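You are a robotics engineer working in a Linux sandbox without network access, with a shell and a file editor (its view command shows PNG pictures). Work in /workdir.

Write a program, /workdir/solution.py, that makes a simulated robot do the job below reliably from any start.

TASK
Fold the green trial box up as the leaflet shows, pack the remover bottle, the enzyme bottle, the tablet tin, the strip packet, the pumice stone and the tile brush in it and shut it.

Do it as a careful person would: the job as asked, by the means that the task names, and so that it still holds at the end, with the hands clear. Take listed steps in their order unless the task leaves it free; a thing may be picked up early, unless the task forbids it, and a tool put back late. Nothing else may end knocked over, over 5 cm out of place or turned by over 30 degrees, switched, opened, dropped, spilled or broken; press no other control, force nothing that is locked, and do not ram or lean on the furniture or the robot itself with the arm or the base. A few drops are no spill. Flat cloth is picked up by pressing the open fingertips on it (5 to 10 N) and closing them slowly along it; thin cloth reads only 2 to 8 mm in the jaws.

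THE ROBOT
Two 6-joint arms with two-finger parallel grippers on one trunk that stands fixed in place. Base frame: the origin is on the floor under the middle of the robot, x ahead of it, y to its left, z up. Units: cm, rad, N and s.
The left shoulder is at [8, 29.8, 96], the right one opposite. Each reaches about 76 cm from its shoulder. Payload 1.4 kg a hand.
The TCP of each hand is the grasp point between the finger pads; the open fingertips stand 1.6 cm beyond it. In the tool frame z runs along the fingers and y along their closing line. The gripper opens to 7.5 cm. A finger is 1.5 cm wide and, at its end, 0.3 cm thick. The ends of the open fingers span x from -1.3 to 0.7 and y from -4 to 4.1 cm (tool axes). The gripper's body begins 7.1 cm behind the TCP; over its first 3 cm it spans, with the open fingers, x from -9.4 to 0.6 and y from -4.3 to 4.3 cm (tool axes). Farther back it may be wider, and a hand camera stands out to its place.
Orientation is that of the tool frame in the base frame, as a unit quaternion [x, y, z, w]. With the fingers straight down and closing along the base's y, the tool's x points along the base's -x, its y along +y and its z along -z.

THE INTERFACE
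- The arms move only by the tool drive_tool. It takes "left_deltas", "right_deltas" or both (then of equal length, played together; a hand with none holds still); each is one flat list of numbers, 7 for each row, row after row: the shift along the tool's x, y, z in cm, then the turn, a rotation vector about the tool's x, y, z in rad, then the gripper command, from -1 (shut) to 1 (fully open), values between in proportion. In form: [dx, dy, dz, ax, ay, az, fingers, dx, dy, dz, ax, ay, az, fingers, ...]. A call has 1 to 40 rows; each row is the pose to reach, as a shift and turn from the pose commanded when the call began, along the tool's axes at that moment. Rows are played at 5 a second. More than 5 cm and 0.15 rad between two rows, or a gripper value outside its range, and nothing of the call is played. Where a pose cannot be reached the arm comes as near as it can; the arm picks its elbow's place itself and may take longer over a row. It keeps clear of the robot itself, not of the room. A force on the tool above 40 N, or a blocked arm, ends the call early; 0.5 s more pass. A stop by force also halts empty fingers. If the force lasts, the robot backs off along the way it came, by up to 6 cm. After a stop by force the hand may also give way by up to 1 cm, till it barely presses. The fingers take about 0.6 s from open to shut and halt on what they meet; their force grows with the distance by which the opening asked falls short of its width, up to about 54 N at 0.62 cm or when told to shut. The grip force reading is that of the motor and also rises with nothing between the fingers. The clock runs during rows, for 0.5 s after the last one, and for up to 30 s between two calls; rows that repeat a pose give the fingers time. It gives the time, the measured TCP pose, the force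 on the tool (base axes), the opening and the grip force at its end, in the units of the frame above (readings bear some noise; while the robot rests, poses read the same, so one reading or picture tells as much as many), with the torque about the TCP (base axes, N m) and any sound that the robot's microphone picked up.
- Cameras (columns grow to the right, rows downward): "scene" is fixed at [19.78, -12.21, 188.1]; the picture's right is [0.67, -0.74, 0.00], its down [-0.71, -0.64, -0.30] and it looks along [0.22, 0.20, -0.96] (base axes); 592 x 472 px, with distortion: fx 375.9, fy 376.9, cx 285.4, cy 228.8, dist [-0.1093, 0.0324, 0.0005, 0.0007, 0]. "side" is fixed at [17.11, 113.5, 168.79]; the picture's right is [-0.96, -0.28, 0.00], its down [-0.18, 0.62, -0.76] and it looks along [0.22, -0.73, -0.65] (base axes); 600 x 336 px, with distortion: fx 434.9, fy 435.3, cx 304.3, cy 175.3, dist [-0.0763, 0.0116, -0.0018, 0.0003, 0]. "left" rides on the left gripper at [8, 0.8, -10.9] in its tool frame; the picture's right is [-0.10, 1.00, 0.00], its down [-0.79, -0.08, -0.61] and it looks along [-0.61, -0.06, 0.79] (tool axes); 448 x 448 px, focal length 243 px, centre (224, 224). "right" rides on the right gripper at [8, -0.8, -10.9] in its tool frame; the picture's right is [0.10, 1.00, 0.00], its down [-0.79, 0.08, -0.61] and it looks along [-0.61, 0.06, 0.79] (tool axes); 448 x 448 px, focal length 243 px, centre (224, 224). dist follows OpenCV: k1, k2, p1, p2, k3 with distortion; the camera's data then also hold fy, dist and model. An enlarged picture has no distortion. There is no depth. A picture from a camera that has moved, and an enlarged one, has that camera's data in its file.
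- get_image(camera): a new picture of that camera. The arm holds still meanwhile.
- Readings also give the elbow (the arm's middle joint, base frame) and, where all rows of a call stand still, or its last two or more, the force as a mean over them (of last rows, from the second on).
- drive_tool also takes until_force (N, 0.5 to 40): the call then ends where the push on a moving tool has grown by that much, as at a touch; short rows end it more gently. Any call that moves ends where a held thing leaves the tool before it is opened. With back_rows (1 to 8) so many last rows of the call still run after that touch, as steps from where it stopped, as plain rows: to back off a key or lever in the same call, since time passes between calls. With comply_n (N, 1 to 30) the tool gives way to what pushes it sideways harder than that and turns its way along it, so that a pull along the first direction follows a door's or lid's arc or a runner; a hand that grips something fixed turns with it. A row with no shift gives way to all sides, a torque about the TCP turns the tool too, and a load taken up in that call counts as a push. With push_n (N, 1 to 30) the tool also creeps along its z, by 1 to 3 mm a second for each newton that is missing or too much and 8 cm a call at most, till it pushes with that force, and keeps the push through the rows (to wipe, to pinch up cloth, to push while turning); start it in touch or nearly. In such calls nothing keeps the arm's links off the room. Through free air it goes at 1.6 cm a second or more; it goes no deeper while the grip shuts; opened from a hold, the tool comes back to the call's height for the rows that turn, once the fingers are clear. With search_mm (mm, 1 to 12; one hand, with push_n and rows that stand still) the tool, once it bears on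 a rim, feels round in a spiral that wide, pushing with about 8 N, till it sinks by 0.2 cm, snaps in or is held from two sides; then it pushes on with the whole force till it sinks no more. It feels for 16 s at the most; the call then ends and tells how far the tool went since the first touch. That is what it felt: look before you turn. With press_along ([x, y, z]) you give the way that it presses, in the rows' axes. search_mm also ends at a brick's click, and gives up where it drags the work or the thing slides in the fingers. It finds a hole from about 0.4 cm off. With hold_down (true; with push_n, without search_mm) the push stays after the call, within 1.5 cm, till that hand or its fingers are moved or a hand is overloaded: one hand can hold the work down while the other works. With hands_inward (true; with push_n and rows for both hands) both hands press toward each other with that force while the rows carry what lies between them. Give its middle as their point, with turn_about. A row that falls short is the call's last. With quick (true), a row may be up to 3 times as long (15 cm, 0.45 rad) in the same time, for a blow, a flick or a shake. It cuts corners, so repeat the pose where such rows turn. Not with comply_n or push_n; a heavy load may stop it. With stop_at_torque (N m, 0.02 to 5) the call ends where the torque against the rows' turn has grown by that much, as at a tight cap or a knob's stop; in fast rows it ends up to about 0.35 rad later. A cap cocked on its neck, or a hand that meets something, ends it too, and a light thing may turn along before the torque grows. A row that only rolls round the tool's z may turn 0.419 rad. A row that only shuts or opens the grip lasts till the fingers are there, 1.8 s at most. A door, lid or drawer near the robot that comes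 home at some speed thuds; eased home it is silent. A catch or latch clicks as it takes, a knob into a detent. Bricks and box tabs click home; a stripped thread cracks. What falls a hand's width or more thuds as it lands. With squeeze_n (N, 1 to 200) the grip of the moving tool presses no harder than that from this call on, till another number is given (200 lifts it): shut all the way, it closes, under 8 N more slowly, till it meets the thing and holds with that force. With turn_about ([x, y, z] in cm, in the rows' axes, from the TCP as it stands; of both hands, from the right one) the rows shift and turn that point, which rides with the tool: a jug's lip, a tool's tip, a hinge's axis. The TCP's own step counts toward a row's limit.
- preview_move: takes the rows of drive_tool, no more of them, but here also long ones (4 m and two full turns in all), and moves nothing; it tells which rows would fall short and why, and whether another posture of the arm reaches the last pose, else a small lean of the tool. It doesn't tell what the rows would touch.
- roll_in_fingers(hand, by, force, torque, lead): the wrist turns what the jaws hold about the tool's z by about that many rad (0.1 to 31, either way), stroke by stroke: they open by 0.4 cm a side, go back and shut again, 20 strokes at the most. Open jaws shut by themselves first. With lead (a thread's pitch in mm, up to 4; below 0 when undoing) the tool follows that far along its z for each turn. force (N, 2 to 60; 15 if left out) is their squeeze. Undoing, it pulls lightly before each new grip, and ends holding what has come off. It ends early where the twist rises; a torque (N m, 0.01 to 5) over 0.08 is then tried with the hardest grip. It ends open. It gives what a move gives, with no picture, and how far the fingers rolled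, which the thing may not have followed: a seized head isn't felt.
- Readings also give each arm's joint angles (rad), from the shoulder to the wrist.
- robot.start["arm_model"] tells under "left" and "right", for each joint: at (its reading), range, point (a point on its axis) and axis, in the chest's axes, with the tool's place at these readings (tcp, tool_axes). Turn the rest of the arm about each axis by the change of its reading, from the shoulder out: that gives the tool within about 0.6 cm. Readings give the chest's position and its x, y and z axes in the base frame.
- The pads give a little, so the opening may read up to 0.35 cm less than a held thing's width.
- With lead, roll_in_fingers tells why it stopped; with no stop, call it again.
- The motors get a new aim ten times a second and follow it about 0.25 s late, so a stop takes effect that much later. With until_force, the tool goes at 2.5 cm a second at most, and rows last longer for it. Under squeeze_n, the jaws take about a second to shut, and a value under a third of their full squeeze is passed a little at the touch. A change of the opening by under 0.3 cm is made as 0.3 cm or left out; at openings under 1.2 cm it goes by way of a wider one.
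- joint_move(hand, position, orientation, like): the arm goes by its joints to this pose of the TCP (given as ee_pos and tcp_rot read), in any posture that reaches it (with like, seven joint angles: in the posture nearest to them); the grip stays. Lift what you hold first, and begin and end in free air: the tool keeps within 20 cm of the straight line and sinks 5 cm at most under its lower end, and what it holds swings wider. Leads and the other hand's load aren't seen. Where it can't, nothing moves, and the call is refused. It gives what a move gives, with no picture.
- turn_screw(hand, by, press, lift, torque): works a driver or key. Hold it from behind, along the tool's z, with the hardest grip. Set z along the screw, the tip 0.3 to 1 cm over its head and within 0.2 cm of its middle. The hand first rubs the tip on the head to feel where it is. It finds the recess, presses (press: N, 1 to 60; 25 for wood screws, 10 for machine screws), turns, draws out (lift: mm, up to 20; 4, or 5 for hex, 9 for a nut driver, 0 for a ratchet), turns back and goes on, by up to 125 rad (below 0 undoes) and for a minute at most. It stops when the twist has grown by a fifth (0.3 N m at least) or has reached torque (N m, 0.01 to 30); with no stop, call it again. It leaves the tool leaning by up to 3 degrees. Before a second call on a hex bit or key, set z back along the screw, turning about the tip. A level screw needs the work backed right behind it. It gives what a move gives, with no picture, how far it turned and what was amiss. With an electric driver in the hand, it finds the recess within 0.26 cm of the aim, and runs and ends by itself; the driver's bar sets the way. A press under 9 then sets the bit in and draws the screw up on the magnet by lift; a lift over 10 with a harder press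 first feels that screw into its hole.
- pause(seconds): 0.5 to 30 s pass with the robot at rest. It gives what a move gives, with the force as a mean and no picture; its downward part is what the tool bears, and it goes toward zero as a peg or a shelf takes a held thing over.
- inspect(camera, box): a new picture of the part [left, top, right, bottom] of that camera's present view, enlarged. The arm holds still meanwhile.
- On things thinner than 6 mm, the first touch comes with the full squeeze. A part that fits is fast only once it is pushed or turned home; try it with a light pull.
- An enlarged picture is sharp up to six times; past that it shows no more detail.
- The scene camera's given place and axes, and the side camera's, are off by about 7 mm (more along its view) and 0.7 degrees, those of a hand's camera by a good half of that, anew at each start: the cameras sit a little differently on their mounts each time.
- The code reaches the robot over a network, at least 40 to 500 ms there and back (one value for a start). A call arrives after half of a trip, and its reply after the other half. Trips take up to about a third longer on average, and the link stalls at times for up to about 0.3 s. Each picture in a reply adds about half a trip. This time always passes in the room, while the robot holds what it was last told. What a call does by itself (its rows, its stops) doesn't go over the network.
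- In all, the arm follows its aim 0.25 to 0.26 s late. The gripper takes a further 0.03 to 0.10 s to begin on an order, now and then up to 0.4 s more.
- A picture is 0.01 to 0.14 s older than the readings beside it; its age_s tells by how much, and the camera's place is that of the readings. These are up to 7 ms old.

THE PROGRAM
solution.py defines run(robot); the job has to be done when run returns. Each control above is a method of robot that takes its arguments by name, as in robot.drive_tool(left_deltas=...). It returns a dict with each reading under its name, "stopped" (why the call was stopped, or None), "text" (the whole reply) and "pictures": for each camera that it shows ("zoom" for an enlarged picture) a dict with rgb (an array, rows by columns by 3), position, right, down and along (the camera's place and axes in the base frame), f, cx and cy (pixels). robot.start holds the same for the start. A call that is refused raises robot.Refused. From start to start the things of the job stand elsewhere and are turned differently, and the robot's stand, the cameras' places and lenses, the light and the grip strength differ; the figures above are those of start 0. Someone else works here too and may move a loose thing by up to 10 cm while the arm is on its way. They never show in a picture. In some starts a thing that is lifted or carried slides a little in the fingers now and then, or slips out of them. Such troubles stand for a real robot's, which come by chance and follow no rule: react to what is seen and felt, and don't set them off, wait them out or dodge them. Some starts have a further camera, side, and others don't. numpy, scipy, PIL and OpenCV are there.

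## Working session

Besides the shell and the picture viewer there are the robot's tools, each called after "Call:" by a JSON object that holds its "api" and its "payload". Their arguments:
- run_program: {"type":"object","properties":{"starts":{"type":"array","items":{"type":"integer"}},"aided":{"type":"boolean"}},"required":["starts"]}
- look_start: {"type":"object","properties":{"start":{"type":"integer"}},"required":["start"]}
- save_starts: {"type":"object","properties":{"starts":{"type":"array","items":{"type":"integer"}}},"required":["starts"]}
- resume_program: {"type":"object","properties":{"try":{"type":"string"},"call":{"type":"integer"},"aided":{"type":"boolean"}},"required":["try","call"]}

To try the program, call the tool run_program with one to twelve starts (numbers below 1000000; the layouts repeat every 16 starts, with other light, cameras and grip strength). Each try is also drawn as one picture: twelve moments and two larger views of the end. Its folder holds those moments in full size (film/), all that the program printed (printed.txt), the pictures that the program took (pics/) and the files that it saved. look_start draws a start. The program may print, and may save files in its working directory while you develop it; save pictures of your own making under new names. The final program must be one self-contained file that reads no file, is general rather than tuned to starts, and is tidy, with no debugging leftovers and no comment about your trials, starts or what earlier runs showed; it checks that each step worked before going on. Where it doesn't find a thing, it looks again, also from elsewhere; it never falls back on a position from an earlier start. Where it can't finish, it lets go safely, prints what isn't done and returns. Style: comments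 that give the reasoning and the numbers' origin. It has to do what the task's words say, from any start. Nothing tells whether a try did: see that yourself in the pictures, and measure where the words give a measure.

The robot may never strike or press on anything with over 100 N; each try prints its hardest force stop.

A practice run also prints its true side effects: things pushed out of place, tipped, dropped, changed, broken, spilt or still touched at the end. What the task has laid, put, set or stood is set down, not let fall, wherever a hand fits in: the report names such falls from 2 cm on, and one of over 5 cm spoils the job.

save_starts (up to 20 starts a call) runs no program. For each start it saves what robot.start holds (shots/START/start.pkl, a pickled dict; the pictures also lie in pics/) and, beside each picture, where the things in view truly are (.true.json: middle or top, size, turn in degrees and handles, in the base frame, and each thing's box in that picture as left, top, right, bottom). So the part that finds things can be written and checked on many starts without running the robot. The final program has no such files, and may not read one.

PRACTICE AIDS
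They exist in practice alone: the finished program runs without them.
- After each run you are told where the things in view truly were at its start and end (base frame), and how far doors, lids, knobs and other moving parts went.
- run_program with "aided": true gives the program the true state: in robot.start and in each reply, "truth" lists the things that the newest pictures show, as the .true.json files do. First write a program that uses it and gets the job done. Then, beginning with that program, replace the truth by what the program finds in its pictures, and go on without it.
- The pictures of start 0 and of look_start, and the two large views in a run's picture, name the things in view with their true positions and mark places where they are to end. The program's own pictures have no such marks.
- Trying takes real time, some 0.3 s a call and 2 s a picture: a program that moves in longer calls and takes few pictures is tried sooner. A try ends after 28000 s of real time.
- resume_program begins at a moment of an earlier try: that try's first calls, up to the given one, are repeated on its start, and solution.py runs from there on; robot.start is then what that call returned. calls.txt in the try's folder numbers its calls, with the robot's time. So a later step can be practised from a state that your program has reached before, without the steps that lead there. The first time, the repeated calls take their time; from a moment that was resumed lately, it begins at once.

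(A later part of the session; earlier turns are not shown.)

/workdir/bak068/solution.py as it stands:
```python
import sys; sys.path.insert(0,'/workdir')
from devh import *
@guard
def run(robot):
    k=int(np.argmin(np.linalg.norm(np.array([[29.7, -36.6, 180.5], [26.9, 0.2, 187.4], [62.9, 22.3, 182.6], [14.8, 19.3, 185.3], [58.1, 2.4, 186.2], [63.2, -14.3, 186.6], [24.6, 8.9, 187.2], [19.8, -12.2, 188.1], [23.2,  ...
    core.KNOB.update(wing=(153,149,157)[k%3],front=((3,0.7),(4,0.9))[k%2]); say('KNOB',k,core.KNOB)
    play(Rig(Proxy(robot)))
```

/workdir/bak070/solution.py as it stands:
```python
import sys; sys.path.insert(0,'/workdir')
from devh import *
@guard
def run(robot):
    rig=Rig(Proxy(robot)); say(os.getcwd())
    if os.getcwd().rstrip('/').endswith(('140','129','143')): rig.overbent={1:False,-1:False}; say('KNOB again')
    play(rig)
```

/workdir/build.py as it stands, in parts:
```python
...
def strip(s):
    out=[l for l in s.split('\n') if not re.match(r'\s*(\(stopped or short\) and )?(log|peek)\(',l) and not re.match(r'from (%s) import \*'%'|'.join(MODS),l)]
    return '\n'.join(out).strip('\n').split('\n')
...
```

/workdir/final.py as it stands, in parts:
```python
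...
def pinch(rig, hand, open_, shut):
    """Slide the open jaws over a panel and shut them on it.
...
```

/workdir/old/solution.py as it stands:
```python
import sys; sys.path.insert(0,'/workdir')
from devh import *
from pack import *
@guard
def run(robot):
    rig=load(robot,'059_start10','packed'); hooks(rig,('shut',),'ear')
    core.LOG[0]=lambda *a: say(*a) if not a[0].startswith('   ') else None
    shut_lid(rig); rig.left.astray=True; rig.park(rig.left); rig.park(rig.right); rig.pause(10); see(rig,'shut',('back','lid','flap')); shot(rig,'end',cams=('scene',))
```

```bash
cd /workdir
grep -n "np.log(\|log(" final.py | head; sed -n 1,60p final.py
```

```text
233:# Colours are compared as tints: log(green / red) and log(blue / red), less those of the table. That takes out
256:        logs = np.log(self.rgb + 6)
811:            and log("STOP", stopped, list(lacks.values()),
1406:        a, b = (np.median(sample(np.log(view.rgb + 6), view.project(points[None] @ place.R.T + place.p))[0], 0)
"""Fold the flat green blank into its box, pack the six things in it and shut it.

The order is the leaflet's: sides up, four ears in, front wall up, inner wall rolled over till its tabs click, back wall
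up, the lid's wings and flap in; then the things go in as listed and the lid is shut.

Three facts shape the program. The arms' readings are off by centimetres at the fingertips while the card is 2.5 mm
thick, so each arm is first calibrated on the blank, whose outline is known. The joints are soft and their friction
hides small forces, so a force isn't sensed but exerted, by aiming the joints beyond the contact. And a crease keeps
only about 0.6 of the angle at which it was held, so every fold is overbent and held for a while. After each step a
model of the box is fitted to new pictures, and the step is repeated until the fold or the thing is seen in place.

Units are cm, N and rad; fold angles, and the leans that a hand is given, are in degrees. The box's frame has its origin
on the table under the middle of the box's floor, u across toward the far side, v toward the lid and z up.
"""

import re
from collections import namedtuple
from contextlib import suppress
from copy import copy
from itertools import islice, product

import cv2
import numpy as np
from scipy.spatial import cKDTree
from scipy.spatial.distance import cdist
from scipy.spatial.transform import Rotation

HANDS = ("left", "right")
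# The table's height. Cameras and arms are all fitted to the blank lying at this height, so they agree on it.
TABLE = 74.0
U, V, UP = np.eye(3)
rad = np.radians


class Trouble(Exception):
    """A step could not be done."""


def unit(v):
    v = np.array(v, float)
    return v / np.linalg.norm(v)


def wrap(angle):
    return (angle + np.pi) % (2 * np.pi) - np.pi


def turn(axis, angle):
    """Rotation matrix about a unit axis (angle in rad)."""
    return rotmat(np.multiply(axis, angle))


def rotvec(R):
    """Rotation vector of a matrix; OpenCV's conversions are many times quicker than scipy's for single rotations."""
    return cv2.Rodrigues(np.ascontiguousarray(R))[0].ravel()


def rotmat(v):
    return cv2.Rodrigues(np.array(v, float))[0]
```

```bash
cd /workdir && sed -i 's/stopped or short\\) and/stopped or lacks\\) and/' build.py && cat >> build.py <<'E'
import symtable,builtins
top=symtable.symtable(text,'final','exec'); known={s.get_name() for s in top.get_symbols() if s.is_assigned() or s.is_imported() or s.is_namespace()}|set(dir(builtins))
def walk(t):
    for s in t.get_symbols():
        if s.is_referenced() and s.is_global() and s.get_name() not in known: print('UNDEFINED',t.get_name(),s.get_name())
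    for c in t.get_children(): walk(c)
walk(top)
E
python build.py; grep -n "[^.]log(\|peek(\|say(" final.py; sed -n 785,835p final.py
# the same build without the roll-over change, as a fallback
cp fold.py /tmp/fold_new.py; cp comments.txt /tmp/comments_new.txt; cp bak073/fold.py fold.py; cp bak073/comments.txt comments.txt; python build.py /workdir/final_073.py; cp /tmp/fold_new.py fold.py; cp /tmp/comments_new.txt comments.txt; python build.py; diff final_073.py final.py; diff final_071.py final.py | grep -c '^[<>]'
```

```text
lines 2762 stuck 0 twice set() unused []
233:# Colours are compared as tints: log(green / red) and log(blue / red), less those of the table. That takes out
            rows = self.send(subdivided(rows), options)

    def send(self, rows, options):
        """Play as many of the rows as one call takes; returns those that are left."""
        deltas = {}
        for hand, r in rows.items():
            p0, R0 = hand.chain(hand.sent)[:2]
            flat = []
            for row in r[:40]:
                p, R = hand.chain(row[0])[:2]
                flat += [*(R0.T @ (p - p0)), *rotvec(R0.T @ R), np.clip(row[1] / 3.75 - 1, -1, 1)]
            deltas[hand.name + "_deltas"] = [float(x) for x in flat]
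        reply = self.call("drive_tool", **deltas, **options)
        self.read(reply)
        stopped, lacks = reply["stopped"], {hand: note for hand in rows for key, note in reply.items()
                                            if key.startswith(f"{hand.name} hand out of reach")}
        # A row that falls short ends the call as a stop does. If it lacks little, the rows after it are sent next.
        row = re.search(r"row (\d+)", stopped or " ".join(lacks.values()))
        played, worst = int(row[1]) if row else 40, 0
        for hand, r in rows.items():
            before = [hand.sent, *(row[0] for row in r[:played])][-2]
            hand.sent, hand.opening, hand.goal, hand.way, hand.force = r[:played][-1]
            if lack := re.search(r"short by ([\d.]+) cm and ([\d.]+) rad", lacks.get(hand, "")):
                worst = max(worst, hand.fall_short(before, float(lack[1]) + 10 * float(lack[2])))
        left = {hand: r[played:] for hand, r in rows.items()}
        if stopped:
            # A stop sets the commanded poses of both hands to the measured ones.
            count = max(map(len, left.values())) + 1
            for hand in self.hands.values():
                rest = [(hand.sent, hand.opening, hand.goal, hand.way, hand.force)] + left.get(hand, [])
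                left[hand] = rest + rest[-1:] * (count - len(rest))
                hand.sent, hand.goal, hand.force, hand.astray = hand.q.copy(), hand.q.copy(), NO_FORCE, True
            # Card that gives way between the fingers is taken for a thing that has dropped out of them.
            if "left the tool" not in stopped or any(hand.load is not None for hand in rows):
                raise Trouble(stopped)
        if worst > 1.8:
            raise Trouble("a pose was out of reach")
        return left

    def line(self, hand, waypoints, speed):
        (p, R), width, force, point, rows = hand.pose(hand.goal), hand.opening, hand.force, waypoints[0].point, []
        place = p + R @ point
        for w in waypoints:
            spin = rotvec(R.T @ w.R)
            # Rows are played at 5 a second; a turn counts as the way of a point 12 cm out, about where the camera is.
            length = max(np.linalg.norm(w.place - place), 12 * np.linalg.norm(spin))
            n = max(w.rows, int(np.ceil(length / (speed / 5) - 1e-6)))
            for t in np.arange(1, n + 1) / n:
                r = R @ rotmat(t * spin)
                q = hand.reach(place + t * (w.place - place) - r @ (point + t * (w.point - point)), r)
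                rows.append((q, width + t * (w.width - width), force + t * (w.force - force)))
lines 2760 stuck 0 twice set() unused []
lines 2762 stuck 0 twice set() unused []
1945,1946c1945,1948
<     # Drag the inner wall down, so that the tabs pass the slots' lips.
<     rig.move(to(-8.4, 1.0, 1.25, -15, -16 * UP), to(-8.4, 1.0, 1.6, -15, -12 * UP), rest=3)
---
>     # Drag the inner wall down (opening and push), so that the tabs pass the slots' lips. The jaws are eased only with
>     # the load off, or the hand would spring down onto the floor.
>     drag = ((1.25, 16), (1.25, 15), (1.25, 3), (1.6, 3), (1.6, 12))
>     rig.move(*(to(-8.4, 1.0, width, -15, -push * UP) for width, push in drag), rest=3)
224
```

```bash
cd /workdir && grep -n "def back_off" -A28 final.py; python -c "import final" && cp final.py solution.py && cp final.py final_074.py && md5sum final.py solution.py
```

```text
939:    def back_off(self):
940-        """After trouble: stop pushing, let go of the card, and draw both hands back along their fingers."""
941-        hands = sorted(self.hands.values(), key=lambda hand: bool(self.holder) and self.holder.hand is hand)
942-        self.holder = None
943-        for hand in hands:
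944-            (p, R), hand.goal, hand.load = hand.now(), hand.links_now(), None
945-            here = To(hand, p, R, np.zeros(3), max(hand.opening, min(hand.width + 2, 7.5)), np.zeros(3), 4)
946-            for way in (UP - 6 * R[:, 2], 6 * UP, 2 * UP - 2 * R[:, 2]) if np.abs(hand.goal - PARK).max() > 0.2 else ():
947-                with suppress(Trouble):
948-                    self.move(here, To(hand, p + way, R, np.zeros(3), here.width, np.zeros(3), 1), squeeze_n=200)
949-                    break
950-        for hand in hands + hands[:1]:
951-            with suppress(Trouble):
952-                self.park(hand)
953-
954-    def station(self, x, y, yaw, angles=()):
955-        """A place for the box, given relative to where the arms really stand.
956-
957-        The flat far side reaches 15 cm from the box's middle, and has to stay short of the leaflet's foot.
958-        """
959-        postures = [(hand, hand.inverse(np.array([40, 0, 77]), leaning(180, 0, 0))) for hand in self.hands.values()]
960-        shift = np.mean([hand.pose(q)[0] - hand.chain(q)[0] for hand, q in postures], 0)
961-        leaflet = self.obstacles["leaflet"]
962-        foot = leaflet[np.abs(leaflet[:, 1]) < 15, 0].min(initial=99)
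963-        return Box(min(x + shift[0], foot - 15), y + shift[1], rad(yaw), angles)
964-
965-    def look(self, camera, box=None):
966-        """A new view, in which the robot itself is blanked out."""
967-        if box is None:
5a1dac8c5b3ee1148d9c778a70601ece  final.py
5a1dac8c5b3ee1148d9c778a70601ece  solution.py
```

Call:
{"api": "run_program", "payload": {"starts": [160,161,162,163,164,165,168,171,172,173,174,175]}}

```text
start 160: the program ran to its end; ended at 1301 s after 490 calls; force stops 1, the hardest at 40 N; side effects: none; picture: runs/074_start160/film.png
truly, at the start (base frame, cm): green trial box middle [41.0, 8.8, 74.1], turned -27.0 degrees; remover bottle middle [63.2, -25.5, 75.1], turned 8.0 degrees; green trial box inside top [41.0, 8.9, 74.3], turned -27.0 degrees; enzyme bottle middle [40.5, -22.9, 75.1], turned 1.0 degrees; tablet tin middle [70.9, -14.8, 75.1], turned -27.0 degrees; strip packet middle [32.8, 47.5, 75.0], turned 59.0 degrees; pumice stone middle [30.7, 33.3, 75.1], turned 21.0 degrees; tile brush middle [71.2, 42.6, 75.1], turned 166.0 degrees; green trial box left lid wing middle [41.3, 35.0, 74.1], turned to 0.0 degrees (shut 90.0, open 0.0); green trial box left back ear middle [35.0, 25.1, 74.1], turned to 0.0 degrees (shut 90.0, open 0.0); green trial box inner wall middle [32.8, -7.0, 74.1], turned to -0.0 degrees (shut 90.0, open 0.0)
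truly, at the end (base frame, cm): green trial box middle [40.5, -1.8, 74.1], turned 11.0 degrees; remover bottle middle [35.1, -5.3, 75.4], turned 100.0 degrees; green trial box inside top [40.5, -1.7, 74.3], turned 11.0 degrees; enzyme bottle middle [40.2, -4.3, 75.4], turned 101.0 degrees; tablet tin middle [46.4, -5.1, 75.4], turned 33.0 degrees; strip packet middle [36.2, 3.1, 75.3], turned 11.0 degrees; pumice stone middle [45.9, 0.3, 75.4], turned -169.0 degrees; tile brush middle [44.4, 4.8, 75.4], turned 10.0 degrees
truly, parts that move: green trial box left lid wing turns from 90 (shut) to 0 (open) degrees: 0 at the start, -0.9 to 148.2 on the way, 88.1 at the end; green trial box left back ear turns from 90 (shut) to 0 (open) degrees: 0 at the start, -75.4 to 150.9 on the way, 89.9 at the end; green trial box inner wall turns from 90 (shut) to 0 (open) degrees: -0 at the start, -1.6 to 109 on the way, 95.5 at the end; green trial box lid flap turns from 90 (shut) to 0 (open) degrees: 0 at the start, -20.9 to 122.2 on the way, 87.4 at the end; green trial box lid turns from 90 (shut) to 0 (open) degrees: 0 at the start, -2.7 to 92.7 on the way, 92.7 at the end; green trial box left side turns from 90 (shut) to 0 (open) degrees: 0 at the start, 0 to 160 on the way, 89.5 at the end; green trial box back wall turns from 90 (shut) to 0 (open) degrees: -0 at the start, -0.2 to 90.5 on the way, 89.5 at the end; green trial box front wall turns from 90 (shut) to 0 (open) degrees: -0 at the start, -0.1 to 90.5 on the way, 89.5 at the end
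Trouble while trying to fold the near side: stopped in row 9 (right hand): the force on the tool passed its limit at 40 N (the readings are from after the stop); the commanded pose is now the measured one
Trouble while trying to fold the far side: stopped in row 7 (right hand): the arm was blocked (hand on something outside); the commanded pose is now the measured one
The box is folded, packed and shut.

start 161: the program ran to its end; ended at 1108 s after 421 calls; force stops 0; side effects: none; picture: runs/074_start161/film.png
truly, at the start (base frame, cm): green trial box middle [38.1, 4.5, 74.1], turned 36.0 degrees; remover bottle middle [39.3, -44.7, 75.1], turned -175.0 degrees; green trial box inside top [38.0, 4.6, 74.3], turned 36.0 degrees; enzyme bottle middle [45.1, -32.1, 75.1], turned 176.0 degrees; tablet tin middle [58.4, -19.8, 75.1], turned 15.0 degrees; strip packet middle [56.0, 28.5, 75.0], turned 0.0 degrees; pumice stone middle [53.2, 46.0, 75.1], turned -110.0 degrees; tile brush middle [59.6, 17.5, 75.1], turned 80.0 degrees; green trial box lid flap middle [18.1, 31.9, 74.1], turned to 0.0 degrees (shut 90.0, open 0.0); green trial box right lid wing middle [33.8, 30.4, 74.1], turned to 0.0 degrees (shut 90.0, open 0.0); green trial box lid middle [24.5, 23.2, 74.1], turned to -0.0 degrees (shut 90.0, open 0.0); green trial box right back ear middle [41.5, 21.5, 74.1], turned to 0.0 degrees (shut 90.0, open 0.0); green trial box left lid wing middle [14.8, 16.5, 74.1], turned to 0.0 degrees (shut 90.0, open 0.0); green trial box back wall middle [31.1, 14.0, 74.1], turned to -0.0 degrees (shut 90.0, open 0.0); green trial box left front ear middle [34.7, -12.6, 74.1], turned to -0.0 degrees (shut 90.0, open 0.0)
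truly, at the end (base frame, cm): green trial box middle [40.8, -1.5, 74.1], turned 9.0 degrees; remover bottle middle [35.2, -4.9, 75.4], turned -81.0 degrees; green trial box inside top [40.8, -1.4, 74.3], turned 9.0 degrees; enzyme bottle middle [40.9, -3.7, 75.4], turned -81.0 degrees; tablet tin middle [46.8, -4.8, 75.4], turned 18.0 degrees; strip packet middle [36.1, 3.1, 75.3], turned 11.0 degrees; pumice stone middle [46.0, 0.7, 75.4], turned -171.0 degrees; tile brush middle [44.5, 4.7, 75.4], turned -170.0 degrees
truly, parts that move: green trial box lid flap turns from 90 (shut) to 0 (open) degrees: 0 at the start, -21.8 to 122.8 on the way, 86.6 at the end; green trial box right lid wing turns from 90 (shut) to 0 (open) degrees: 0 at the start, -0.9 to 151.5 on the way, 90 at the end; green trial box lid turns from 90 (shut) to 0 (open) degrees: -0 at the start, -3.2 to 93.2 on the way, 93.2 at the end; green trial box right back ear turns from 90 (shut) to 0 (open) degrees: 0 at the start, -53.6 to 154.3 on the way, 89.5 at the end; green trial box left lid wing turns from 90 (shut) to 0 (open) degrees: 0 at the start, 0 to 148.5 on the way, 88.2 at the end; green trial box back wall turns from 90 (shut) to 0 (open) degrees: -0 at the start, -0.5 to 90.5 on the way, 87.6 at the end; green trial box left front ear turns from 90 (shut) to 0 (open) degrees: -0 at the start, -60.2 to 154.9 on the way, 89.6 at the end; green trial box right side turns from 90 (shut) to 0 (open) degrees: 0 at the start, 0 to 153.6 on the way, 89.7 at the end
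The box is folded, packed and shut.

start 162: the program ran to its end; ended at 495 s after 228 calls; force stops 0; side effects: none; picture: runs/074_start162/film.png
truly, at the start (base frame, cm): green trial box middle [29.5, -1.6, 74.1], turned 12.0 degrees; remover bottle middle [30.9, -33.1, 75.1], turned -115.0 degrees; green trial box inside top [29.5, -1.4, 74.3], turned 12.0 degrees; enzyme bottle middle [61.3, -38.8, 75.1], turned -172.0 degrees; tablet tin middle [49.5, -27.6, 75.1], turned 4.0 degrees; strip packet middle [38.6, 54.0, 75.0], turned -76.0 degrees; pumice stone middle [42.6, 30.1, 75.1], turned -69.0 degrees; tile brush middle [30.1, 41.7, 75.1], turned -74.0 degrees; green trial box front wall middle [32.0, -13.2, 74.1], turned to -0.0 degrees (shut 90.0, open 0.0); green trial box left front ear middle [19.5, -15.7, 74.1], turned to -0.0 degrees (shut 90.0, open 0.0); green trial box wall top middle [32.6, -16.1, 74.1], turned to -0.0 degrees (shut 90.0, open 0.0); green trial box left side middle [17.0, -4.3, 74.1], turned to 0.0 degrees (shut 90.0, open 0.0); green trial box lid flap middle [22.5, 31.6, 74.1], turned to 0.0 degrees (shut 90.0, open 0.0); green trial box inner wall middle [33.2, -18.9, 74.1], turned to -0.0 degrees (shut 90.0, open 0.0); green trial box right front ear middle [44.5, -10.4, 74.1], turned to -0.0 degrees (shut 90.0, open 0.0); green trial box back wall middle [27.1, 10.0, 74.1], turned to -0.0 degrees (shut 90.0, open 0.0)
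truly, at the end (base frame, cm): green trial box middle [29.5, -1.6, 74.1], turned 12.0 degrees; remover bottle middle [30.9, -33.1, 75.1], turned -115.0 degrees; green trial box inside top [29.5, -1.4, 74.3], turned 12.0 degrees; enzyme bottle middle [61.3, -38.8, 75.1], turned -172.0 degrees; tablet tin middle [49.5, -27.6, 75.1], turned 4.0 degrees; strip packet middle [38.6, 54.0, 75.0], turned -76.0 degrees; pumice stone middle [42.6, 30.1, 75.1], turned -69.0 degrees; tile brush middle [30.1, 41.7, 75.1], turned -74.0 degrees; green trial box lid flap middle [22.5, 31.6, 74.1], turned to 0.0 degrees (shut 90.0, open 0.0); green trial box right lid wing middle [36.2, 23.8, 74.1], turned to 0.0 degrees (shut 90.0, open 0.0); green trial box lid middle [24.7, 21.0, 74.1], turned to 0.0 degrees (shut 90.0, open 0.0); green trial box inner wall middle [33.2, -18.9, 74.1], turned to -0.0 degrees (shut 90.0, open 0.0); green trial box left lid wing middle [13.1, 18.9, 74.1], turned to 0.0 degrees (shut 90.0, open 0.0); green trial box wall top middle [32.6, -16.1, 74.1], turned to -0.0 degrees (shut 90.0, open 0.0); green trial box left front ear middle [19.5, -15.7, 74.1], turned to -0.0 degrees (shut 90.0, open 0.0)
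truly, parts that move: green trial box front wall turns from 90 (shut) to 0 (open) degrees: -0 at the start, -0 to -0 on the way, -0 at the end; green trial box left front ear turns from 90 (shut) to 0 (open) degrees: -0 at the start, -0 to -0 on the way, -0 at the end; green trial box wall top turns from 90 (shut) to 0 (open) degrees: -0 at the start, -0 to -0 on the way, -0 at the end; green trial box left side turns from 90 (shut) to 0 (open) degrees: 0 at the start, 0 to 0 on the way, 0 at the end; green trial box lid flap turns from 90 (shut) to 0 (open) degrees: 0 at the start, 0 to 0 on the way, 0 at the end; green trial box inner wall turns from 90 (shut) to 0 (open) degrees: -0 at the start, -0 to -0 on the way, -0 at the end; green trial box right front ear turns from 90 (shut) to 0 (open) degrees: -0 at the start, -0 to -0 on the way, -0 at the end; green trial box back wall turns from 90 (shut) to 0 (open) degrees: -0 at the start, -0 to -0 on the way, -0 at the end
Beginning the stage again: the right arm's camera doesn't agree with the blank
Stopped: the right arm's camera doesn't agree with the blank. Not done: find the blank and the things, fold the sides up, fold the ears in, fold the front up, roll the inner wall over, fold the back up, fold the wings and the flap in, pack the things, shut the lid.

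start 163: the program ran to its end; ended at 1108 s after 434 calls; force stops 0; side effects: none; picture: runs/074_start163/film.png
truly, at the start (base frame, cm): green trial box middle [34.7, -4.8, 74.1], turned 27.0 degrees; remover bottle middle [23.4, -30.7, 75.1], turned -3.0 degrees; green trial box inside top [34.6, -4.7, 74.3], turned 27.0 degrees; enzyme bottle middle [37.2, -38.8, 75.1], turned -171.0 degrees; tablet tin middle [58.1, -25.8, 75.1], turned -64.0 degrees; strip packet middle [37.9, 54.8, 75.0], turned -22.0 degrees; pumice stone middle [28.4, 40.9, 75.1], turned -159.0 degrees; tile brush middle [47.1, 38.2, 75.1], turned 56.0 degrees; green trial box left side middle [23.3, -10.7, 74.1], turned to 0.0 degrees (shut 90.0, open 0.0); green trial box front wall middle [40.1, -15.3, 74.1], turned to -0.0 degrees (shut 90.0, open 0.0); green trial box left front ear middle [28.7, -21.1, 74.1], turned to -0.0 degrees (shut 90.0, open 0.0); green trial box wall top middle [41.5, -18.0, 74.1], turned to -0.0 degrees (shut 90.0, open 0.0); green trial box inner wall middle [42.9, -20.6, 74.1], turned to -0.0 degrees (shut 90.0, open 0.0); green trial box back wall middle [29.3, 5.7, 74.1], turned to -0.0 degrees (shut 90.0, open 0.0); green trial box left back ear middle [17.9, -0.3, 74.1], turned to 0.0 degrees (shut 90.0, open 0.0); green trial box lid middle [24.1, 15.7, 74.1], turned to -0.0 degrees (shut 90.0, open 0.0)
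truly, at the end (base frame, cm): green trial box middle [40.7, -0.4, 74.1], turned 10.0 degrees; remover bottle middle [35.1, -3.2, 75.4], turned -81.0 degrees; green trial box inside top [40.7, -0.2, 74.3], turned 10.0 degrees; enzyme bottle middle [40.5, -3.0, 75.4], turned 100.0 degrees; tablet tin middle [47.1, -4.4, 75.4], turned -91.0 degrees; strip packet middle [35.6, 4.3, 75.3], turned 10.0 degrees; pumice stone middle [45.2, 1.4, 75.4], turned -166.0 degrees; tile brush middle [44.6, 5.9, 75.4], turned 10.0 degrees
truly, parts that move: green trial box left side turns from 90 (shut) to 0 (open) degrees: 0 at the start, 0 to 159.7 on the way, 89.5 at the end; green trial box front wall turns from 90 (shut) to 0 (open) degrees: -0 at the start, -0.1 to 90.5 on the way, 89.5 at the end; green trial box left front ear turns from 90 (shut) to 0 (open) degrees: -0 at the start, -74.4 to 156.4 on the way, 89.6 at the end; green trial box wall top turns from 90 (shut) to 0 (open) degrees: -0 at the start, -0 to 90.1 on the way, 88 at the end; green trial box inner wall turns from 90 (shut) to 0 (open) degrees: -0 at the start, -1.3 to 101.2 on the way, 91.3 at the end; green trial box back wall turns from 90 (shut) to 0 (open) degrees: -0 at the start, -0.2 to 90.5 on the way, 89.8 at the end; green trial box left back ear turns from 90 (shut) to 0 (open) degrees: 0 at the start, -74.4 to 151.8 on the way, 89.6 at the end; green trial box lid turns from 90 (shut) to 0 (open) degrees: -0 at the start, -2.3 to 92.4 on the way, 92.4 at the end
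The box is folded, packed and shut.

start 164: the program ran to its end; ended at 1056 s after 424 calls; force stops 0; side effects: none; picture: runs/074_start164/film.png
truly, at the start (base frame, cm): green trial box middle [29.5, 9.7, 74.1], turned -3.0 degrees; remover bottle middle [25.9, -16.3, 75.1], turned -43.0 degrees; green trial box inside top [29.6, 9.8, 74.3], turned -3.0 degrees; enzyme bottle middle [35.2, -28.6, 75.1], turned -17.0 degrees; tablet tin middle [46.0, -23.8, 75.1], turned 109.0 degrees; strip packet middle [23.5, 53.5, 75.0], turned 143.0 degrees; pumice stone middle [53.2, 49.1, 75.1], turned 81.0 degrees; tile brush middle [48.2, 39.6, 75.1], turned -46.0 degrees; green trial box lid flap middle [31.1, 43.6, 74.1], turned to 0.0 degrees (shut 90.0, open 0.0); green trial box left lid wing middle [18.8, 33.7, 74.1], turned to 0.0 degrees (shut 90.0, open 0.0); green trial box lid middle [30.6, 32.8, 74.1], turned to 0.0 degrees (shut 90.0, open 0.0); green trial box right lid wing middle [42.4, 32.6, 74.1], turned to 0.0 degrees (shut 90.0, open 0.0); green trial box inner wall middle [28.8, -8.1, 74.1], turned to -0.0 degrees (shut 90.0, open 0.0); green trial box left back ear middle [17.3, 22.0, 74.1], turned to 0.0 degrees (shut 90.0, open 0.0); green trial box back wall middle [30.1, 21.5, 74.1], turned to -0.0 degrees (shut 90.0, open 0.0); green trial box wall top middle [28.9, -5.1, 74.1], turned to -0.0 degrees (shut 90.0, open 0.0)
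truly, at the end (base frame, cm): green trial box middle [40.5, -1.9, 74.1], turned 10.0 degrees; remover bottle middle [35.3, -5.5, 75.4], turned 100.0 degrees; green trial box inside top [40.5, -1.7, 74.3], turned 10.0 degrees; enzyme bottle middle [40.4, -4.1, 75.4], turned 101.0 degrees; tablet tin middle [46.7, -5.3, 75.4], turned 109.0 degrees; strip packet middle [35.2, 2.8, 75.3], turned -169.0 degrees; pumice stone middle [45.3, 0.3, 75.4], turned 11.0 degrees; tile brush middle [44.3, 4.5, 75.4], turned 11.0 degrees
truly, parts that move: green trial box lid flap turns from 90 (shut) to 0 (open) degrees: 0 at the start, -20.6 to 123.2 on the way, 87.9 at the end; green trial box left lid wing turns from 90 (shut) to 0 (open) degrees: 0 at the start, -1 to 150.3 on the way, 89.2 at the end; green trial box lid turns from 90 (shut) to 0 (open) degrees: 0 at the start, -0.1 to 92.3 on the way, 92.3 at the end; green trial box right lid wing turns from 90 (shut) to 0 (open) degrees: 0 at the start, -0.6 to 152.4 on the way, 90.5 at the end; green trial box inner wall turns from 90 (shut) to 0 (open) degrees: -0 at the start, -1.6 to 105.3 on the way, 95.5 at the end; green trial box left back ear turns from 90 (shut) to 0 (open) degrees: 0 at the start, -73.7 to 151.8 on the way, 89.6 at the end; green trial box back wall turns from 90 (shut) to 0 (open) degrees: -0 at the start, -0.2 to 90.5 on the way, 89.9 at the end; green trial box wall top turns from 90 (shut) to 0 (open) degrees: -0 at the start, -0 to 86.8 on the way, 83.6 at the end
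The box is folded, packed and shut.

start 165: the program ran to its end; ended at 1187 s after 414 calls; force stops 0; side effects: none; picture: runs/074_start165/film.png
truly, at the start (base frame, cm): green trial box middle [45.1, 10.2, 74.1], turned -12.0 degrees; remover bottle middle [34.0, -32.5, 75.1], turned -116.0 degrees; green trial box inside top [45.1, 10.3, 74.3], turned -12.0 degrees; enzyme bottle middle [62.7, -22.3, 75.1], turned 155.0 degrees; tablet tin middle [49.1, -18.5, 75.1], turned -179.0 degrees; strip packet middle [68.6, 45.9, 75.0], turned -176.0 degrees; pumice stone middle [38.6, 51.9, 75.1], turned 125.0 degrees; tile brush middle [53.8, 59.0, 75.1], turned 64.0 degrees; green trial box left lid wing middle [38.3, 35.5, 74.1], turned to 0.0 degrees (shut 90.0, open 0.0); green trial box lid flap middle [52.0, 43.4, 74.1], turned to 0.0 degrees (shut 90.0, open 0.0); green trial box lid middle [49.8, 32.8, 74.1], turned to 0.0 degrees (shut 90.0, open 0.0); green trial box left back ear middle [34.9, 24.3, 74.1], turned to 0.0 degrees (shut 90.0, open 0.0); green trial box inner wall middle [41.4, -7.2, 74.1], turned to -0.0 degrees (shut 90.0, open 0.0)
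truly, at the end (base frame, cm): green trial box middle [39.7, -1.6, 74.1], turned 10.0 degrees; remover bottle middle [34.4, -4.7, 75.4], turned 101.0 degrees; green trial box inside top [39.7, -1.4, 74.3], turned 10.0 degrees; tablet tin middle [45.9, -4.7, 75.4], turned -179.0 degrees; strip packet middle [34.5, 2.4, 75.3], turned -170.0 degrees; pumice stone middle [44.9, 0.9, 75.4], turned -171.0 degrees; tile brush middle [43.5, 5.0, 75.4], turned 10.0 degrees
truly, parts that move: green trial box left lid wing turns from 90 (shut) to 0 (open) degrees: 0 at the start, -0.5 to 145.3 on the way, 88.1 at the end; green trial box lid flap turns from 90 (shut) to 0 (open) degrees: 0 at the start, -21.7 to 122.8 on the way, 87.4 at the end; green trial box lid turns from 90 (shut) to 0 (open) degrees: 0 at the start, -5.3 to 92.7 on the way, 92.7 at the end; green trial box left back ear turns from 90 (shut) to 0 (open) degrees: 0 at the start, -71.3 to 151.7 on the way, 89.6 at the end; green trial box inner wall turns from 90 (shut) to 0 (open) degrees: -0 at the start, -1.6 to 102.6 on the way, 92.8 at the end; green trial box left side turns from 90 (shut) to 0 (open) degrees: 0 at the start, 0 to 158.7 on the way, 89.7 at the end; green trial box back wall turns from 90 (shut) to 0 (open) degrees: -0 at the start, -0.2 to 90.5 on the way, 89.4 at the end; green trial box front wall turns from 90 (shut) to 0 (open) degrees: -0 at the start, -0.1 to 90.5 on the way, 89.5 at the end
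The box is folded, packed and shut.

start 168: the program ran to its end; ended at 1062 s after 410 calls; force stops 0; side effects: none; picture: runs/074_start168/film.png
truly, at the start (base frame, cm): green trial box middle [43.6, 6.9, 74.1], turned 26.0 degrees; remover bottle middle [33.0, -28.1, 75.1], turned 24.0 degrees; green trial box inside top [43.6, 7.1, 74.3], turned 26.0 degrees; enzyme bottle middle [46.8, -31.3, 75.1], turned -119.0 degrees; tablet tin middle [67.8, -33.0, 75.1], turned -31.0 degrees; strip packet middle [67.3, 24.8, 75.0], turned -2.0 degrees; pumice stone middle [51.6, 42.9, 75.1], turned 46.0 degrees; tile brush middle [43.4, 53.3, 75.1], turned -77.0 degrees; green trial box back wall middle [38.5, 17.5, 74.1], turned to -0.0 degrees (shut 90.0, open 0.0); green trial box lid middle [33.5, 27.7, 74.1], turned to -0.0 degrees (shut 90.0, open 0.0); green trial box left back ear middle [27.0, 11.9, 74.1], turned to 0.0 degrees (shut 90.0, open 0.0); green trial box left lid wing middle [22.8, 22.9, 74.1], turned to 0.0 degrees (shut 90.0, open 0.0); green trial box right lid wing middle [44.0, 33.2, 74.1], turned to 0.0 degrees (shut 90.0, open 0.0); green trial box right back ear middle [50.0, 23.1, 74.1], turned to 0.0 degrees (shut 90.0, open 0.0); green trial box lid flap middle [28.8, 37.5, 74.1], turned to 0.0 degrees (shut 90.0, open 0.0); green trial box left side middle [32.1, 1.3, 74.1], turned to 0.0 degrees (shut 90.0, open 0.0)
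truly, at the end (base frame, cm): green trial box middle [40.6, -1.1, 74.1], turned 11.0 degrees; remover bottle middle [35.3, -4.7, 75.4], turned 101.0 degrees; green trial box inside top [40.6, -1.0, 74.3], turned 11.0 degrees; enzyme bottle middle [40.6, -3.8, 75.4], turned -79.0 degrees; tablet tin middle [46.8, -4.5, 75.4], turned 31.0 degrees; strip packet middle [35.6, 3.6, 75.3], turned 11.0 degrees; pumice stone middle [45.9, 1.3, 75.4], turned 10.0 degrees; tile brush middle [44.5, 5.6, 75.4], turned 10.0 degrees
truly, parts that move: green trial box back wall turns from 90 (shut) to 0 (open) degrees: -0 at the start, -0.2 to 90.5 on the way, 87.7 at the end; green trial box lid turns from 90 (shut) to 0 (open) degrees: -0 at the start, -2.1 to 93.4 on the way, 93.4 at the end; green trial box left back ear turns from 90 (shut) to 0 (open) degrees: 0 at the start, -37.4 to 148.1 on the way, 89.5 at the end; green trial box left lid wing turns from 90 (shut) to 0 (open) degrees: 0 at the start, -0.6 to 148.8 on the way, 88.3 at the end; green trial box right lid wing turns from 90 (shut) to 0 (open) degrees: 0 at the start, 0 to 149.8 on the way, 88.9 at the end; green trial box right back ear turns from 90 (shut) to 0 (open) degrees: 0 at the start, -30.5 to 152.8 on the way, 89.5 at the end; green trial box lid flap turns from 90 (shut) to 0 (open) degrees: 0 at the start, -19.1 to 124.3 on the way, 86.4 at the end; green trial box left side turns from 90 (shut) to 0 (open) degrees: 0 at the start, 0 to 157.5 on the way, 89.5 at the end
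The box is folded, packed and shut.

start 171: the program ran to its end; ended at 1265 s after 425 calls; force stops 0; side effects: none; picture: runs/074_start171/film.png
truly, at the start (base frame, cm): green trial box middle [52.8, 3.5, 74.1], turned 22.0 degrees; remover bottle middle [36.5, -21.3, 75.1], turned 127.0 degrees; green trial box inside top [52.7, 3.7, 74.3], turned 22.0 degrees; enzyme bottle middle [50.0, -33.0, 75.1], turned 62.0 degrees; tablet tin middle [64.7, -21.1, 75.1], turned 88.0 degrees; strip packet middle [54.2, 55.2, 75.0], turned -159.0 degrees; pumice stone middle [42.2, 53.1, 75.1], turned 152.0 degrees; tile brush middle [64.5, 31.4, 75.1], turned -6.0 degrees; green trial box lid flap middle [39.9, 35.0, 74.1], turned to 0.0 degrees (shut 90.0, open 0.0); green trial box lid middle [44.0, 24.9, 74.1], turned to 0.0 degrees (shut 90.0, open 0.0); green trial box left lid wing middle [33.0, 20.8, 74.1], turned to 0.0 degrees (shut 90.0, open 0.0); green trial box left front ear middle [45.4, -12.2, 74.1], turned to -0.0 degrees (shut 90.0, open 0.0); green trial box right lid wing middle [54.8, 29.7, 74.1], turned to 0.0 degrees (shut 90.0, open 0.0)
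truly, at the end (base frame, cm): green trial box middle [40.7, -2.0, 74.1], turned 10.0 degrees; remover bottle middle [35.5, -5.4, 75.4], turned 99.0 degrees; green trial box inside top [40.7, -1.8, 74.3], turned 10.0 degrees; enzyme bottle middle [40.7, -4.4, 75.4], turned 99.0 degrees; tablet tin middle [47.1, -5.4, 75.4], turned 30.0 degrees; strip packet middle [36.1, 3.0, 75.3], turned -169.0 degrees; pumice stone middle [46.2, 0.2, 75.4], turned -170.0 degrees; tile brush middle [44.6, 4.7, 75.4], turned 10.0 degrees; green trial box left front ear middle [35.2, -11.9, 76.8], turned to 89.6 degrees (shut 90.0, open 0.0)
truly, parts that move: green trial box lid flap turns from 90 (shut) to 0 (open) degrees: 0 at the start, -21.8 to 123.6 on the way, 87.8 at the end; green trial box lid turns from 90 (shut) to 0 (open) degrees: 0 at the start, -4.8 to 92.4 on the way, 92.4 at the end; green trial box left lid wing turns from 90 (shut) to 0 (open) degrees: 0 at the start, 0 to 146.3 on the way, 88.1 at the end; green trial box left front ear turns from 90 (shut) to 0 (open) degrees: -0 at the start, -48 to 144.4 on the way, 89.6 at the end; green trial box right lid wing turns from 90 (shut) to 0 (open) degrees: 0 at the start, -0.4 to 151.1 on the way, 89.9 at the end; green trial box left back ear turns from 90 (shut) to 0 (open) degrees: 0 at the start, -48 to 147.4 on the way, 91.6 at the end; green trial box back wall turns from 90 (shut) to 0 (open) degrees: -0 at the start, -0.4 to 90.5 on the way, 89.8 at the end; green trial box left side turns from 90 (shut) to 0 (open) degrees: 0 at the start, 0 to 152 on the way, 89.6 at the end
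The box is folded, packed and shut.

start 172: the program ran to its end; ended at 850 s after 335 calls; force stops 0; side effects: none; picture: runs/074_start172/film.png
truly, at the start (base frame, cm): green trial box middle [46.5, -9.5, 74.1], turned 30.0 degrees; remover bottle middle [33.7, -52.8, 75.1], turned -69.0 degrees; green trial box inside top [46.4, -9.3, 74.3], turned 30.0 degrees; enzyme bottle middle [30.1, -38.8, 75.1], turned 93.0 degrees; tablet tin middle [57.2, -50.5, 75.1], turned 96.0 degrees; strip packet middle [36.9, 33.1, 75.0], turned 55.0 degrees; pumice stone middle [57.4, 18.0, 75.1], turned 139.0 degrees; tile brush middle [60.2, 36.3, 75.1], turned -65.0 degrees; green trial box lid flap middle [29.4, 19.8, 74.1], turned to 0.0 degrees (shut 90.0, open 0.0); green trial box right lid wing middle [44.8, 16.7, 74.1], turned to 0.0 degrees (shut 90.0, open 0.0); green trial box left front ear middle [41.4, -26.1, 74.1], turned to -0.0 degrees (shut 90.0, open 0.0); green trial box lid middle [34.8, 10.5, 74.1], turned to 0.0 degrees (shut 90.0, open 0.0); green trial box left side middle [35.5, -16.0, 74.1], turned to 0.0 degrees (shut 90.0, open 0.0)
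truly, at the end (base frame, cm): green trial box middle [39.7, -0.2, 74.1], turned 4.0 degrees; remover bottle middle [33.7, -52.8, 75.1], turned -69.0 degrees; green trial box inside top [39.6, 0.0, 74.3], turned 4.0 degrees; enzyme bottle middle [30.1, -38.8, 75.1], turned 93.0 degrees; tablet tin middle [57.2, -50.5, 75.1], turned 96.0 degrees; strip packet middle [36.6, 45.1, 75.0], turned 55.0 degrees; pumice stone middle [57.4, 18.0, 75.1], turned 139.0 degrees; tile brush middle [60.2, 36.3, 75.1], turned -65.0 degrees; green trial box lid flap middle [37.5, 33.8, 74.1], turned to 0.0 degrees (shut 90.0, open 0.0); green trial box left lid wing middle [26.4, 22.5, 74.2], turned to 0.0 degrees (shut 90.0, open 0.0); green trial box lid middle [38.2, 22.9, 74.2], turned to -0.2 degrees (shut 90.0, open 0.0); green trial box right lid wing middle [49.9, 24.0, 74.2], turned to 0.1 degrees (shut 90.0, open 0.0)
truly, parts that move: green trial box lid flap turns from 90 (shut) to 0 (open) degrees: 0 at the start, 0 to 0 on the way, 0 at the end; green trial box right lid wing turns from 90 (shut) to 0 (open) degrees: 0 at the start, 0 to 0.1 on the way, 0.1 at the end; green trial box left front ear turns from 90 (shut) to 0 (open) degrees: -0 at the start, -69.1 to 151.7 on the way, 84.4 at the end; green trial box lid turns from 90 (shut) to 0 (open) degrees: 0 at the start, -0.3 to 0.3 on the way, -0.2 at the end; green trial box left side turns from 90 (shut) to 0 (open) degrees: 0 at the start, 0 to 158.1 on the way, 89.5 at the end; green trial box right back ear turns from 90 (shut) to 0 (open) degrees: 0 at the start, -60.3 to 153.8 on the way, 85.4 at the end; green trial box right side turns from 90 (shut) to 0 (open) degrees: 0 at the start, 0 to 156.6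 on the way, 89.3 at the end; green trial box back wall turns from 90 (shut) to 0 (open) degrees: -0 at the start, -0.8 to 4.8 on the way, 0.1 at the end
Beginning the stage again: couldn't roll the inner wall over
Stopped: couldn't roll the inner wall over. Not done: roll the inner wall over, fold the back up, fold the wings and the flap in, pack the things, shut the lid.

start 173: the program ran to its end; ended at 1492 s after 479 calls; force stops 0; side effects: none; picture: runs/074_start173/film.png
truly, at the start (base frame, cm): green trial box middle [40.9, 2.8, 74.1], turned -32.0 degrees; remover bottle middle [37.8, -36.7, 75.1], turned -162.0 degrees; green trial box inside top [41.0, 2.9, 74.3], turned -32.0 degrees; enzyme bottle middle [25.2, -30.9, 75.1], turned 87.0 degrees; tablet tin middle [52.7, -25.4, 75.1], turned -133.0 degrees; strip packet middle [28.5, 47.2, 75.0], turned 28.0 degrees; pumice stone middle [44.9, 44.3, 75.1], turned 53.0 degrees; tile brush middle [64.4, 44.6, 75.1], turned 0.0 degrees; green trial box left lid wing middle [43.6, 28.9, 74.1], turned to 0.0 degrees (shut 90.0, open 0.0); green trial box inner wall middle [31.4, -12.2, 74.1], turned to -0.0 degrees (shut 90.0, open 0.0); green trial box wall top middle [33.0, -9.7, 74.1], turned to -0.0 degrees (shut 90.0, open 0.0); green trial box right front ear middle [45.4, -14.0, 74.1], turned to -0.0 degrees (shut 90.0, open 0.0); green trial box left back ear middle [36.5, 19.6, 74.1], turned to 0.0 degrees (shut 90.0, open 0.0); green trial box lid flap middle [59.2, 31.4, 74.1], turned to 0.0 degrees (shut 90.0, open 0.0); green trial box front wall middle [34.6, -7.2, 74.1], turned to -0.0 degrees (shut 90.0, open 0.0)
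truly, at the end (base frame, cm): green trial box middle [40.8, -1.3, 74.1], turned 9.0 degrees; remover bottle middle [35.3, -4.7, 75.4], turned -81.0 degrees; green trial box inside top [40.7, -1.1, 74.3], turned 9.0 degrees; enzyme bottle middle [40.5, -3.7, 75.4], turned 98.0 degrees; tablet tin middle [46.8, -4.6, 75.4], turned -132.0 degrees; strip packet middle [35.8, 4.0, 75.3], turned 9.0 degrees; pumice stone middle [46.0, 1.3, 75.4], turned 10.0 degrees; tile brush middle [44.8, 5.4, 75.4], turned 10.0 degrees
truly, parts that move: green trial box left lid wing turns from 90 (shut) to 0 (open) degrees: 0 at the start, -0.2 to 149.3 on the way, 88.8 at the end; green trial box inner wall turns from 90 (shut) to 0 (open) degrees: -0 at the start, -1.6 to 104.9 on the way, 93.9 at the end; green trial box wall top turns from 90 (shut) to 0 (open) degrees: -0 at the start, -0 to 88.3 on the way, 85.3 at the end; green trial box right front ear turns from 90 (shut) to 0 (open) degrees: -0 at the start, -43.5 to 157.6 on the way, 89.6 at the end; green trial box left back ear turns from 90 (shut) to 0 (open) degrees: 0 at the start, -72.3 to 152.1 on the way, 89.5 at the end; green trial box lid flap turns from 90 (shut) to 0 (open) degrees: 0 at the start, -18.9 to 123.7 on the way, 85.9 at the end; green trial box front wall turns from 90 (shut) to 0 (open) degrees: -0 at the start, -0.1 to 90.5 on the way, 89.5 at the end; green trial box back wall turns from 90 (shut) to 0 (open) degrees: -0 at the start, -0.2 to 90.5 on the way, 88.2 at the end
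Trouble while trying to fold the far side: stopped in row 7 (left hand): the arm was blocked (hand on something outside); the commanded pose is now the measured one
Trouble while trying to pack the pumice stone: stopped in row 6 (left hand): the held thing left the tool; the commanded pose is now the measured one
The box is folded, packed and shut.

start 174: the program ran to its end; ended at 1111 s after 420 calls; force stops 0; side effects: none; picture: runs/074_start174/film.png
truly, at the start (base frame, cm): green trial box middle [28.8, -0.6, 74.1], turned 8.0 degrees; remover bottle middle [30.0, -41.8, 75.1], turned 33.0 degrees; green trial box inside top [28.8, -0.4, 74.3], turned 8.0 degrees; enzyme bottle middle [40.6, -31.6, 75.1], turned 161.0 degrees; tablet tin middle [51.2, -21.2, 75.1], turned -146.0 degrees; strip packet middle [46.1, 45.4, 75.0], turned 129.0 degrees; pumice stone middle [22.9, 47.1, 75.1], turned -2.0 degrees; tile brush middle [33.0, 44.2, 75.1], turned 159.0 degrees; green trial box lid middle [25.5, 22.3, 74.1], turned to 0.0 degrees (shut 90.0, open 0.0); green trial box back wall middle [27.1, 11.1, 74.1], turned to -0.0 degrees (shut 90.0, open 0.0); green trial box right lid wing middle [37.1, 24.3, 74.1], turned to 0.0 degrees (shut 90.0, open 0.0); green trial box right back ear middle [39.8, 12.8, 74.1], turned to 0.0 degrees (shut 90.0, open 0.0); green trial box left lid wing middle [13.8, 21.0, 74.1], turned to 0.0 degrees (shut 90.0, open 0.0); green trial box left back ear middle [14.5, 9.2, 74.1], turned to 0.0 degrees (shut 90.0, open 0.0); green trial box lid flap middle [24.0, 33.0, 74.1], turned to 0.0 degrees (shut 90.0, open 0.0); green trial box right side middle [41.5, 1.2, 74.1], turned to 0.0 degrees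 (shut 90.0, open 0.0)
truly, at the end (base frame, cm): green trial box middle [40.7, -1.3, 74.1], turned 10.0 degrees; remover bottle middle [35.3, -4.9, 75.4], turned 99.0 degrees; green trial box inside top [40.7, -1.2, 74.3], turned 10.0 degrees; enzyme bottle middle [40.6, -3.8, 75.4], turned -81.0 degrees; tablet tin middle [46.8, -4.8, 75.4], turned -126.0 degrees; strip packet middle [35.8, 3.6, 75.3], turned -170.0 degrees; pumice stone middle [46.0, 0.8, 75.4], turned 9.0 degrees; tile brush middle [44.7, 5.1, 75.4], turned -171.0 degrees
truly, parts that move: green trial box lid turns from 90 (shut) to 0 (open) degrees: 0 at the start, -2.3 to 93 on the way, 93 at the end; green trial box back wall turns from 90 (shut) to 0 (open) degrees: -0 at the start, -0.3 to 90.5 on the way, 87.6 at the end; green trial box right lid wing turns from 90 (shut) to 0 (open) degrees: 0 at the start, -0.1 to 152.6 on the way, 90.7 at the end; green trial box right back ear turns from 90 (shut) to 0 (open) degrees: 0 at the start, -33.4 to 148.5 on the way, 89.5 at the end; green trial box left lid wing turns from 90 (shut) to 0 (open) degrees: 0 at the start, -0.3 to 150.7 on the way, 89.5 at the end; green trial box left back ear turns from 90 (shut) to 0 (open) degrees: 0 at the start, -68.1 to 150.5 on the way, 89.5 at the end; green trial box lid flap turns from 90 (shut) to 0 (open) degrees: 0 at the start, -18.9 to 123.7 on the way, 86.7 at the end; green trial box right side turns from 90 (shut) to 0 (open) degrees: 0 at the start, 0 to 148.1 on the way, 89 at the end
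The box is folded, packed and shut.

start 175: the program ran to its end; ended at 1301 s after 425 calls; force stops 0; side effects: none; picture: runs/074_start175/film.png
truly, at the start (base frame, cm): green trial box middle [46.2, -7.6, 74.1], turned 36.0 degrees; remover bottle middle [52.3, -53.1, 75.1], turned 165.0 degrees; green trial box inside top [46.1, -7.5, 74.3], turned 36.0 degrees; enzyme bottle middle [58.6, -36.4, 75.1], turned 168.0 degrees; tablet tin middle [38.5, -51.4, 75.1], turned 142.0 degrees; strip packet middle [38.2, 39.0, 75.0], turned -69.0 degrees; pumice stone middle [60.7, 27.0, 75.1], turned 104.0 degrees; tile brush middle [70.8, 20.6, 75.1], turned 60.0 degrees; green trial box lid flap middle [26.3, 19.9, 74.1], turned to 0.0 degrees (shut 90.0, open 0.0); green trial box right lid wing middle [42.0, 18.3, 74.1], turned to 0.0 degrees (shut 90.0, open 0.0); green trial box left front ear middle [42.7, -24.7, 74.1], turned to -0.0 degrees (shut 90.0, open 0.0); green trial box lid middle [32.7, 11.1, 74.1], turned to 0.0 degrees (shut 90.0, open 0.0)
truly, at the end (base frame, cm): green trial box middle [40.6, -1.0, 74.1], turned 10.0 degrees; remover bottle middle [35.1, -4.4, 75.4], turned -79.0 degrees; green trial box inside top [40.5, -0.9, 74.3], turned 10.0 degrees; enzyme bottle middle [40.4, -3.5, 75.4], turned -79.0 degrees; tablet tin middle [46.7, -4.5, 75.4], turned 164.0 degrees; strip packet middle [35.6, 3.7, 75.3], turned 13.0 degrees; tile brush middle [44.3, 5.6, 75.4], turned -168.0 degrees
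truly, parts that move: green trial box lid flap turns from 90 (shut) to 0 (open) degrees: 0 at the start, -19.5 to 124.6 on the way, 87.2 at the end; green trial box right lid wing turns from 90 (shut) to 0 (open) degrees: 0 at the start, -1.1 to 150 on the way, 89.2 at the end; green trial box left front ear turns from 90 (shut) to 0 (open) degrees: -0 at the start, -74.9 to 156.8 on the way, 89.6 at the end; green trial box lid turns from 90 (shut) to 0 (open) degrees: 0 at the start, -2.8 to 92.6 on the way, 92.6 at the end; green trial box right back ear turns from 90 (shut) to 0 (open) degrees: 0 at the start, -32.7 to 154.1 on the way, 89.5 at the end; green trial box back wall turns from 90 (shut) to 0 (open) degrees: -0 at the start, -0.5 to 90.5 on the way, 87.6 at the end; green trial box right side turns from 90 (shut) to 0 (open) degrees: 0 at the start, 0 to 148 on the way, 89.4 at the end; green trial box left back ear turns from 90 (shut) to 0 (open) degrees: 0 at the start, -74.9 to 146.7 on the way, 89.5 at the end
The box is folded, packed and shut.
```

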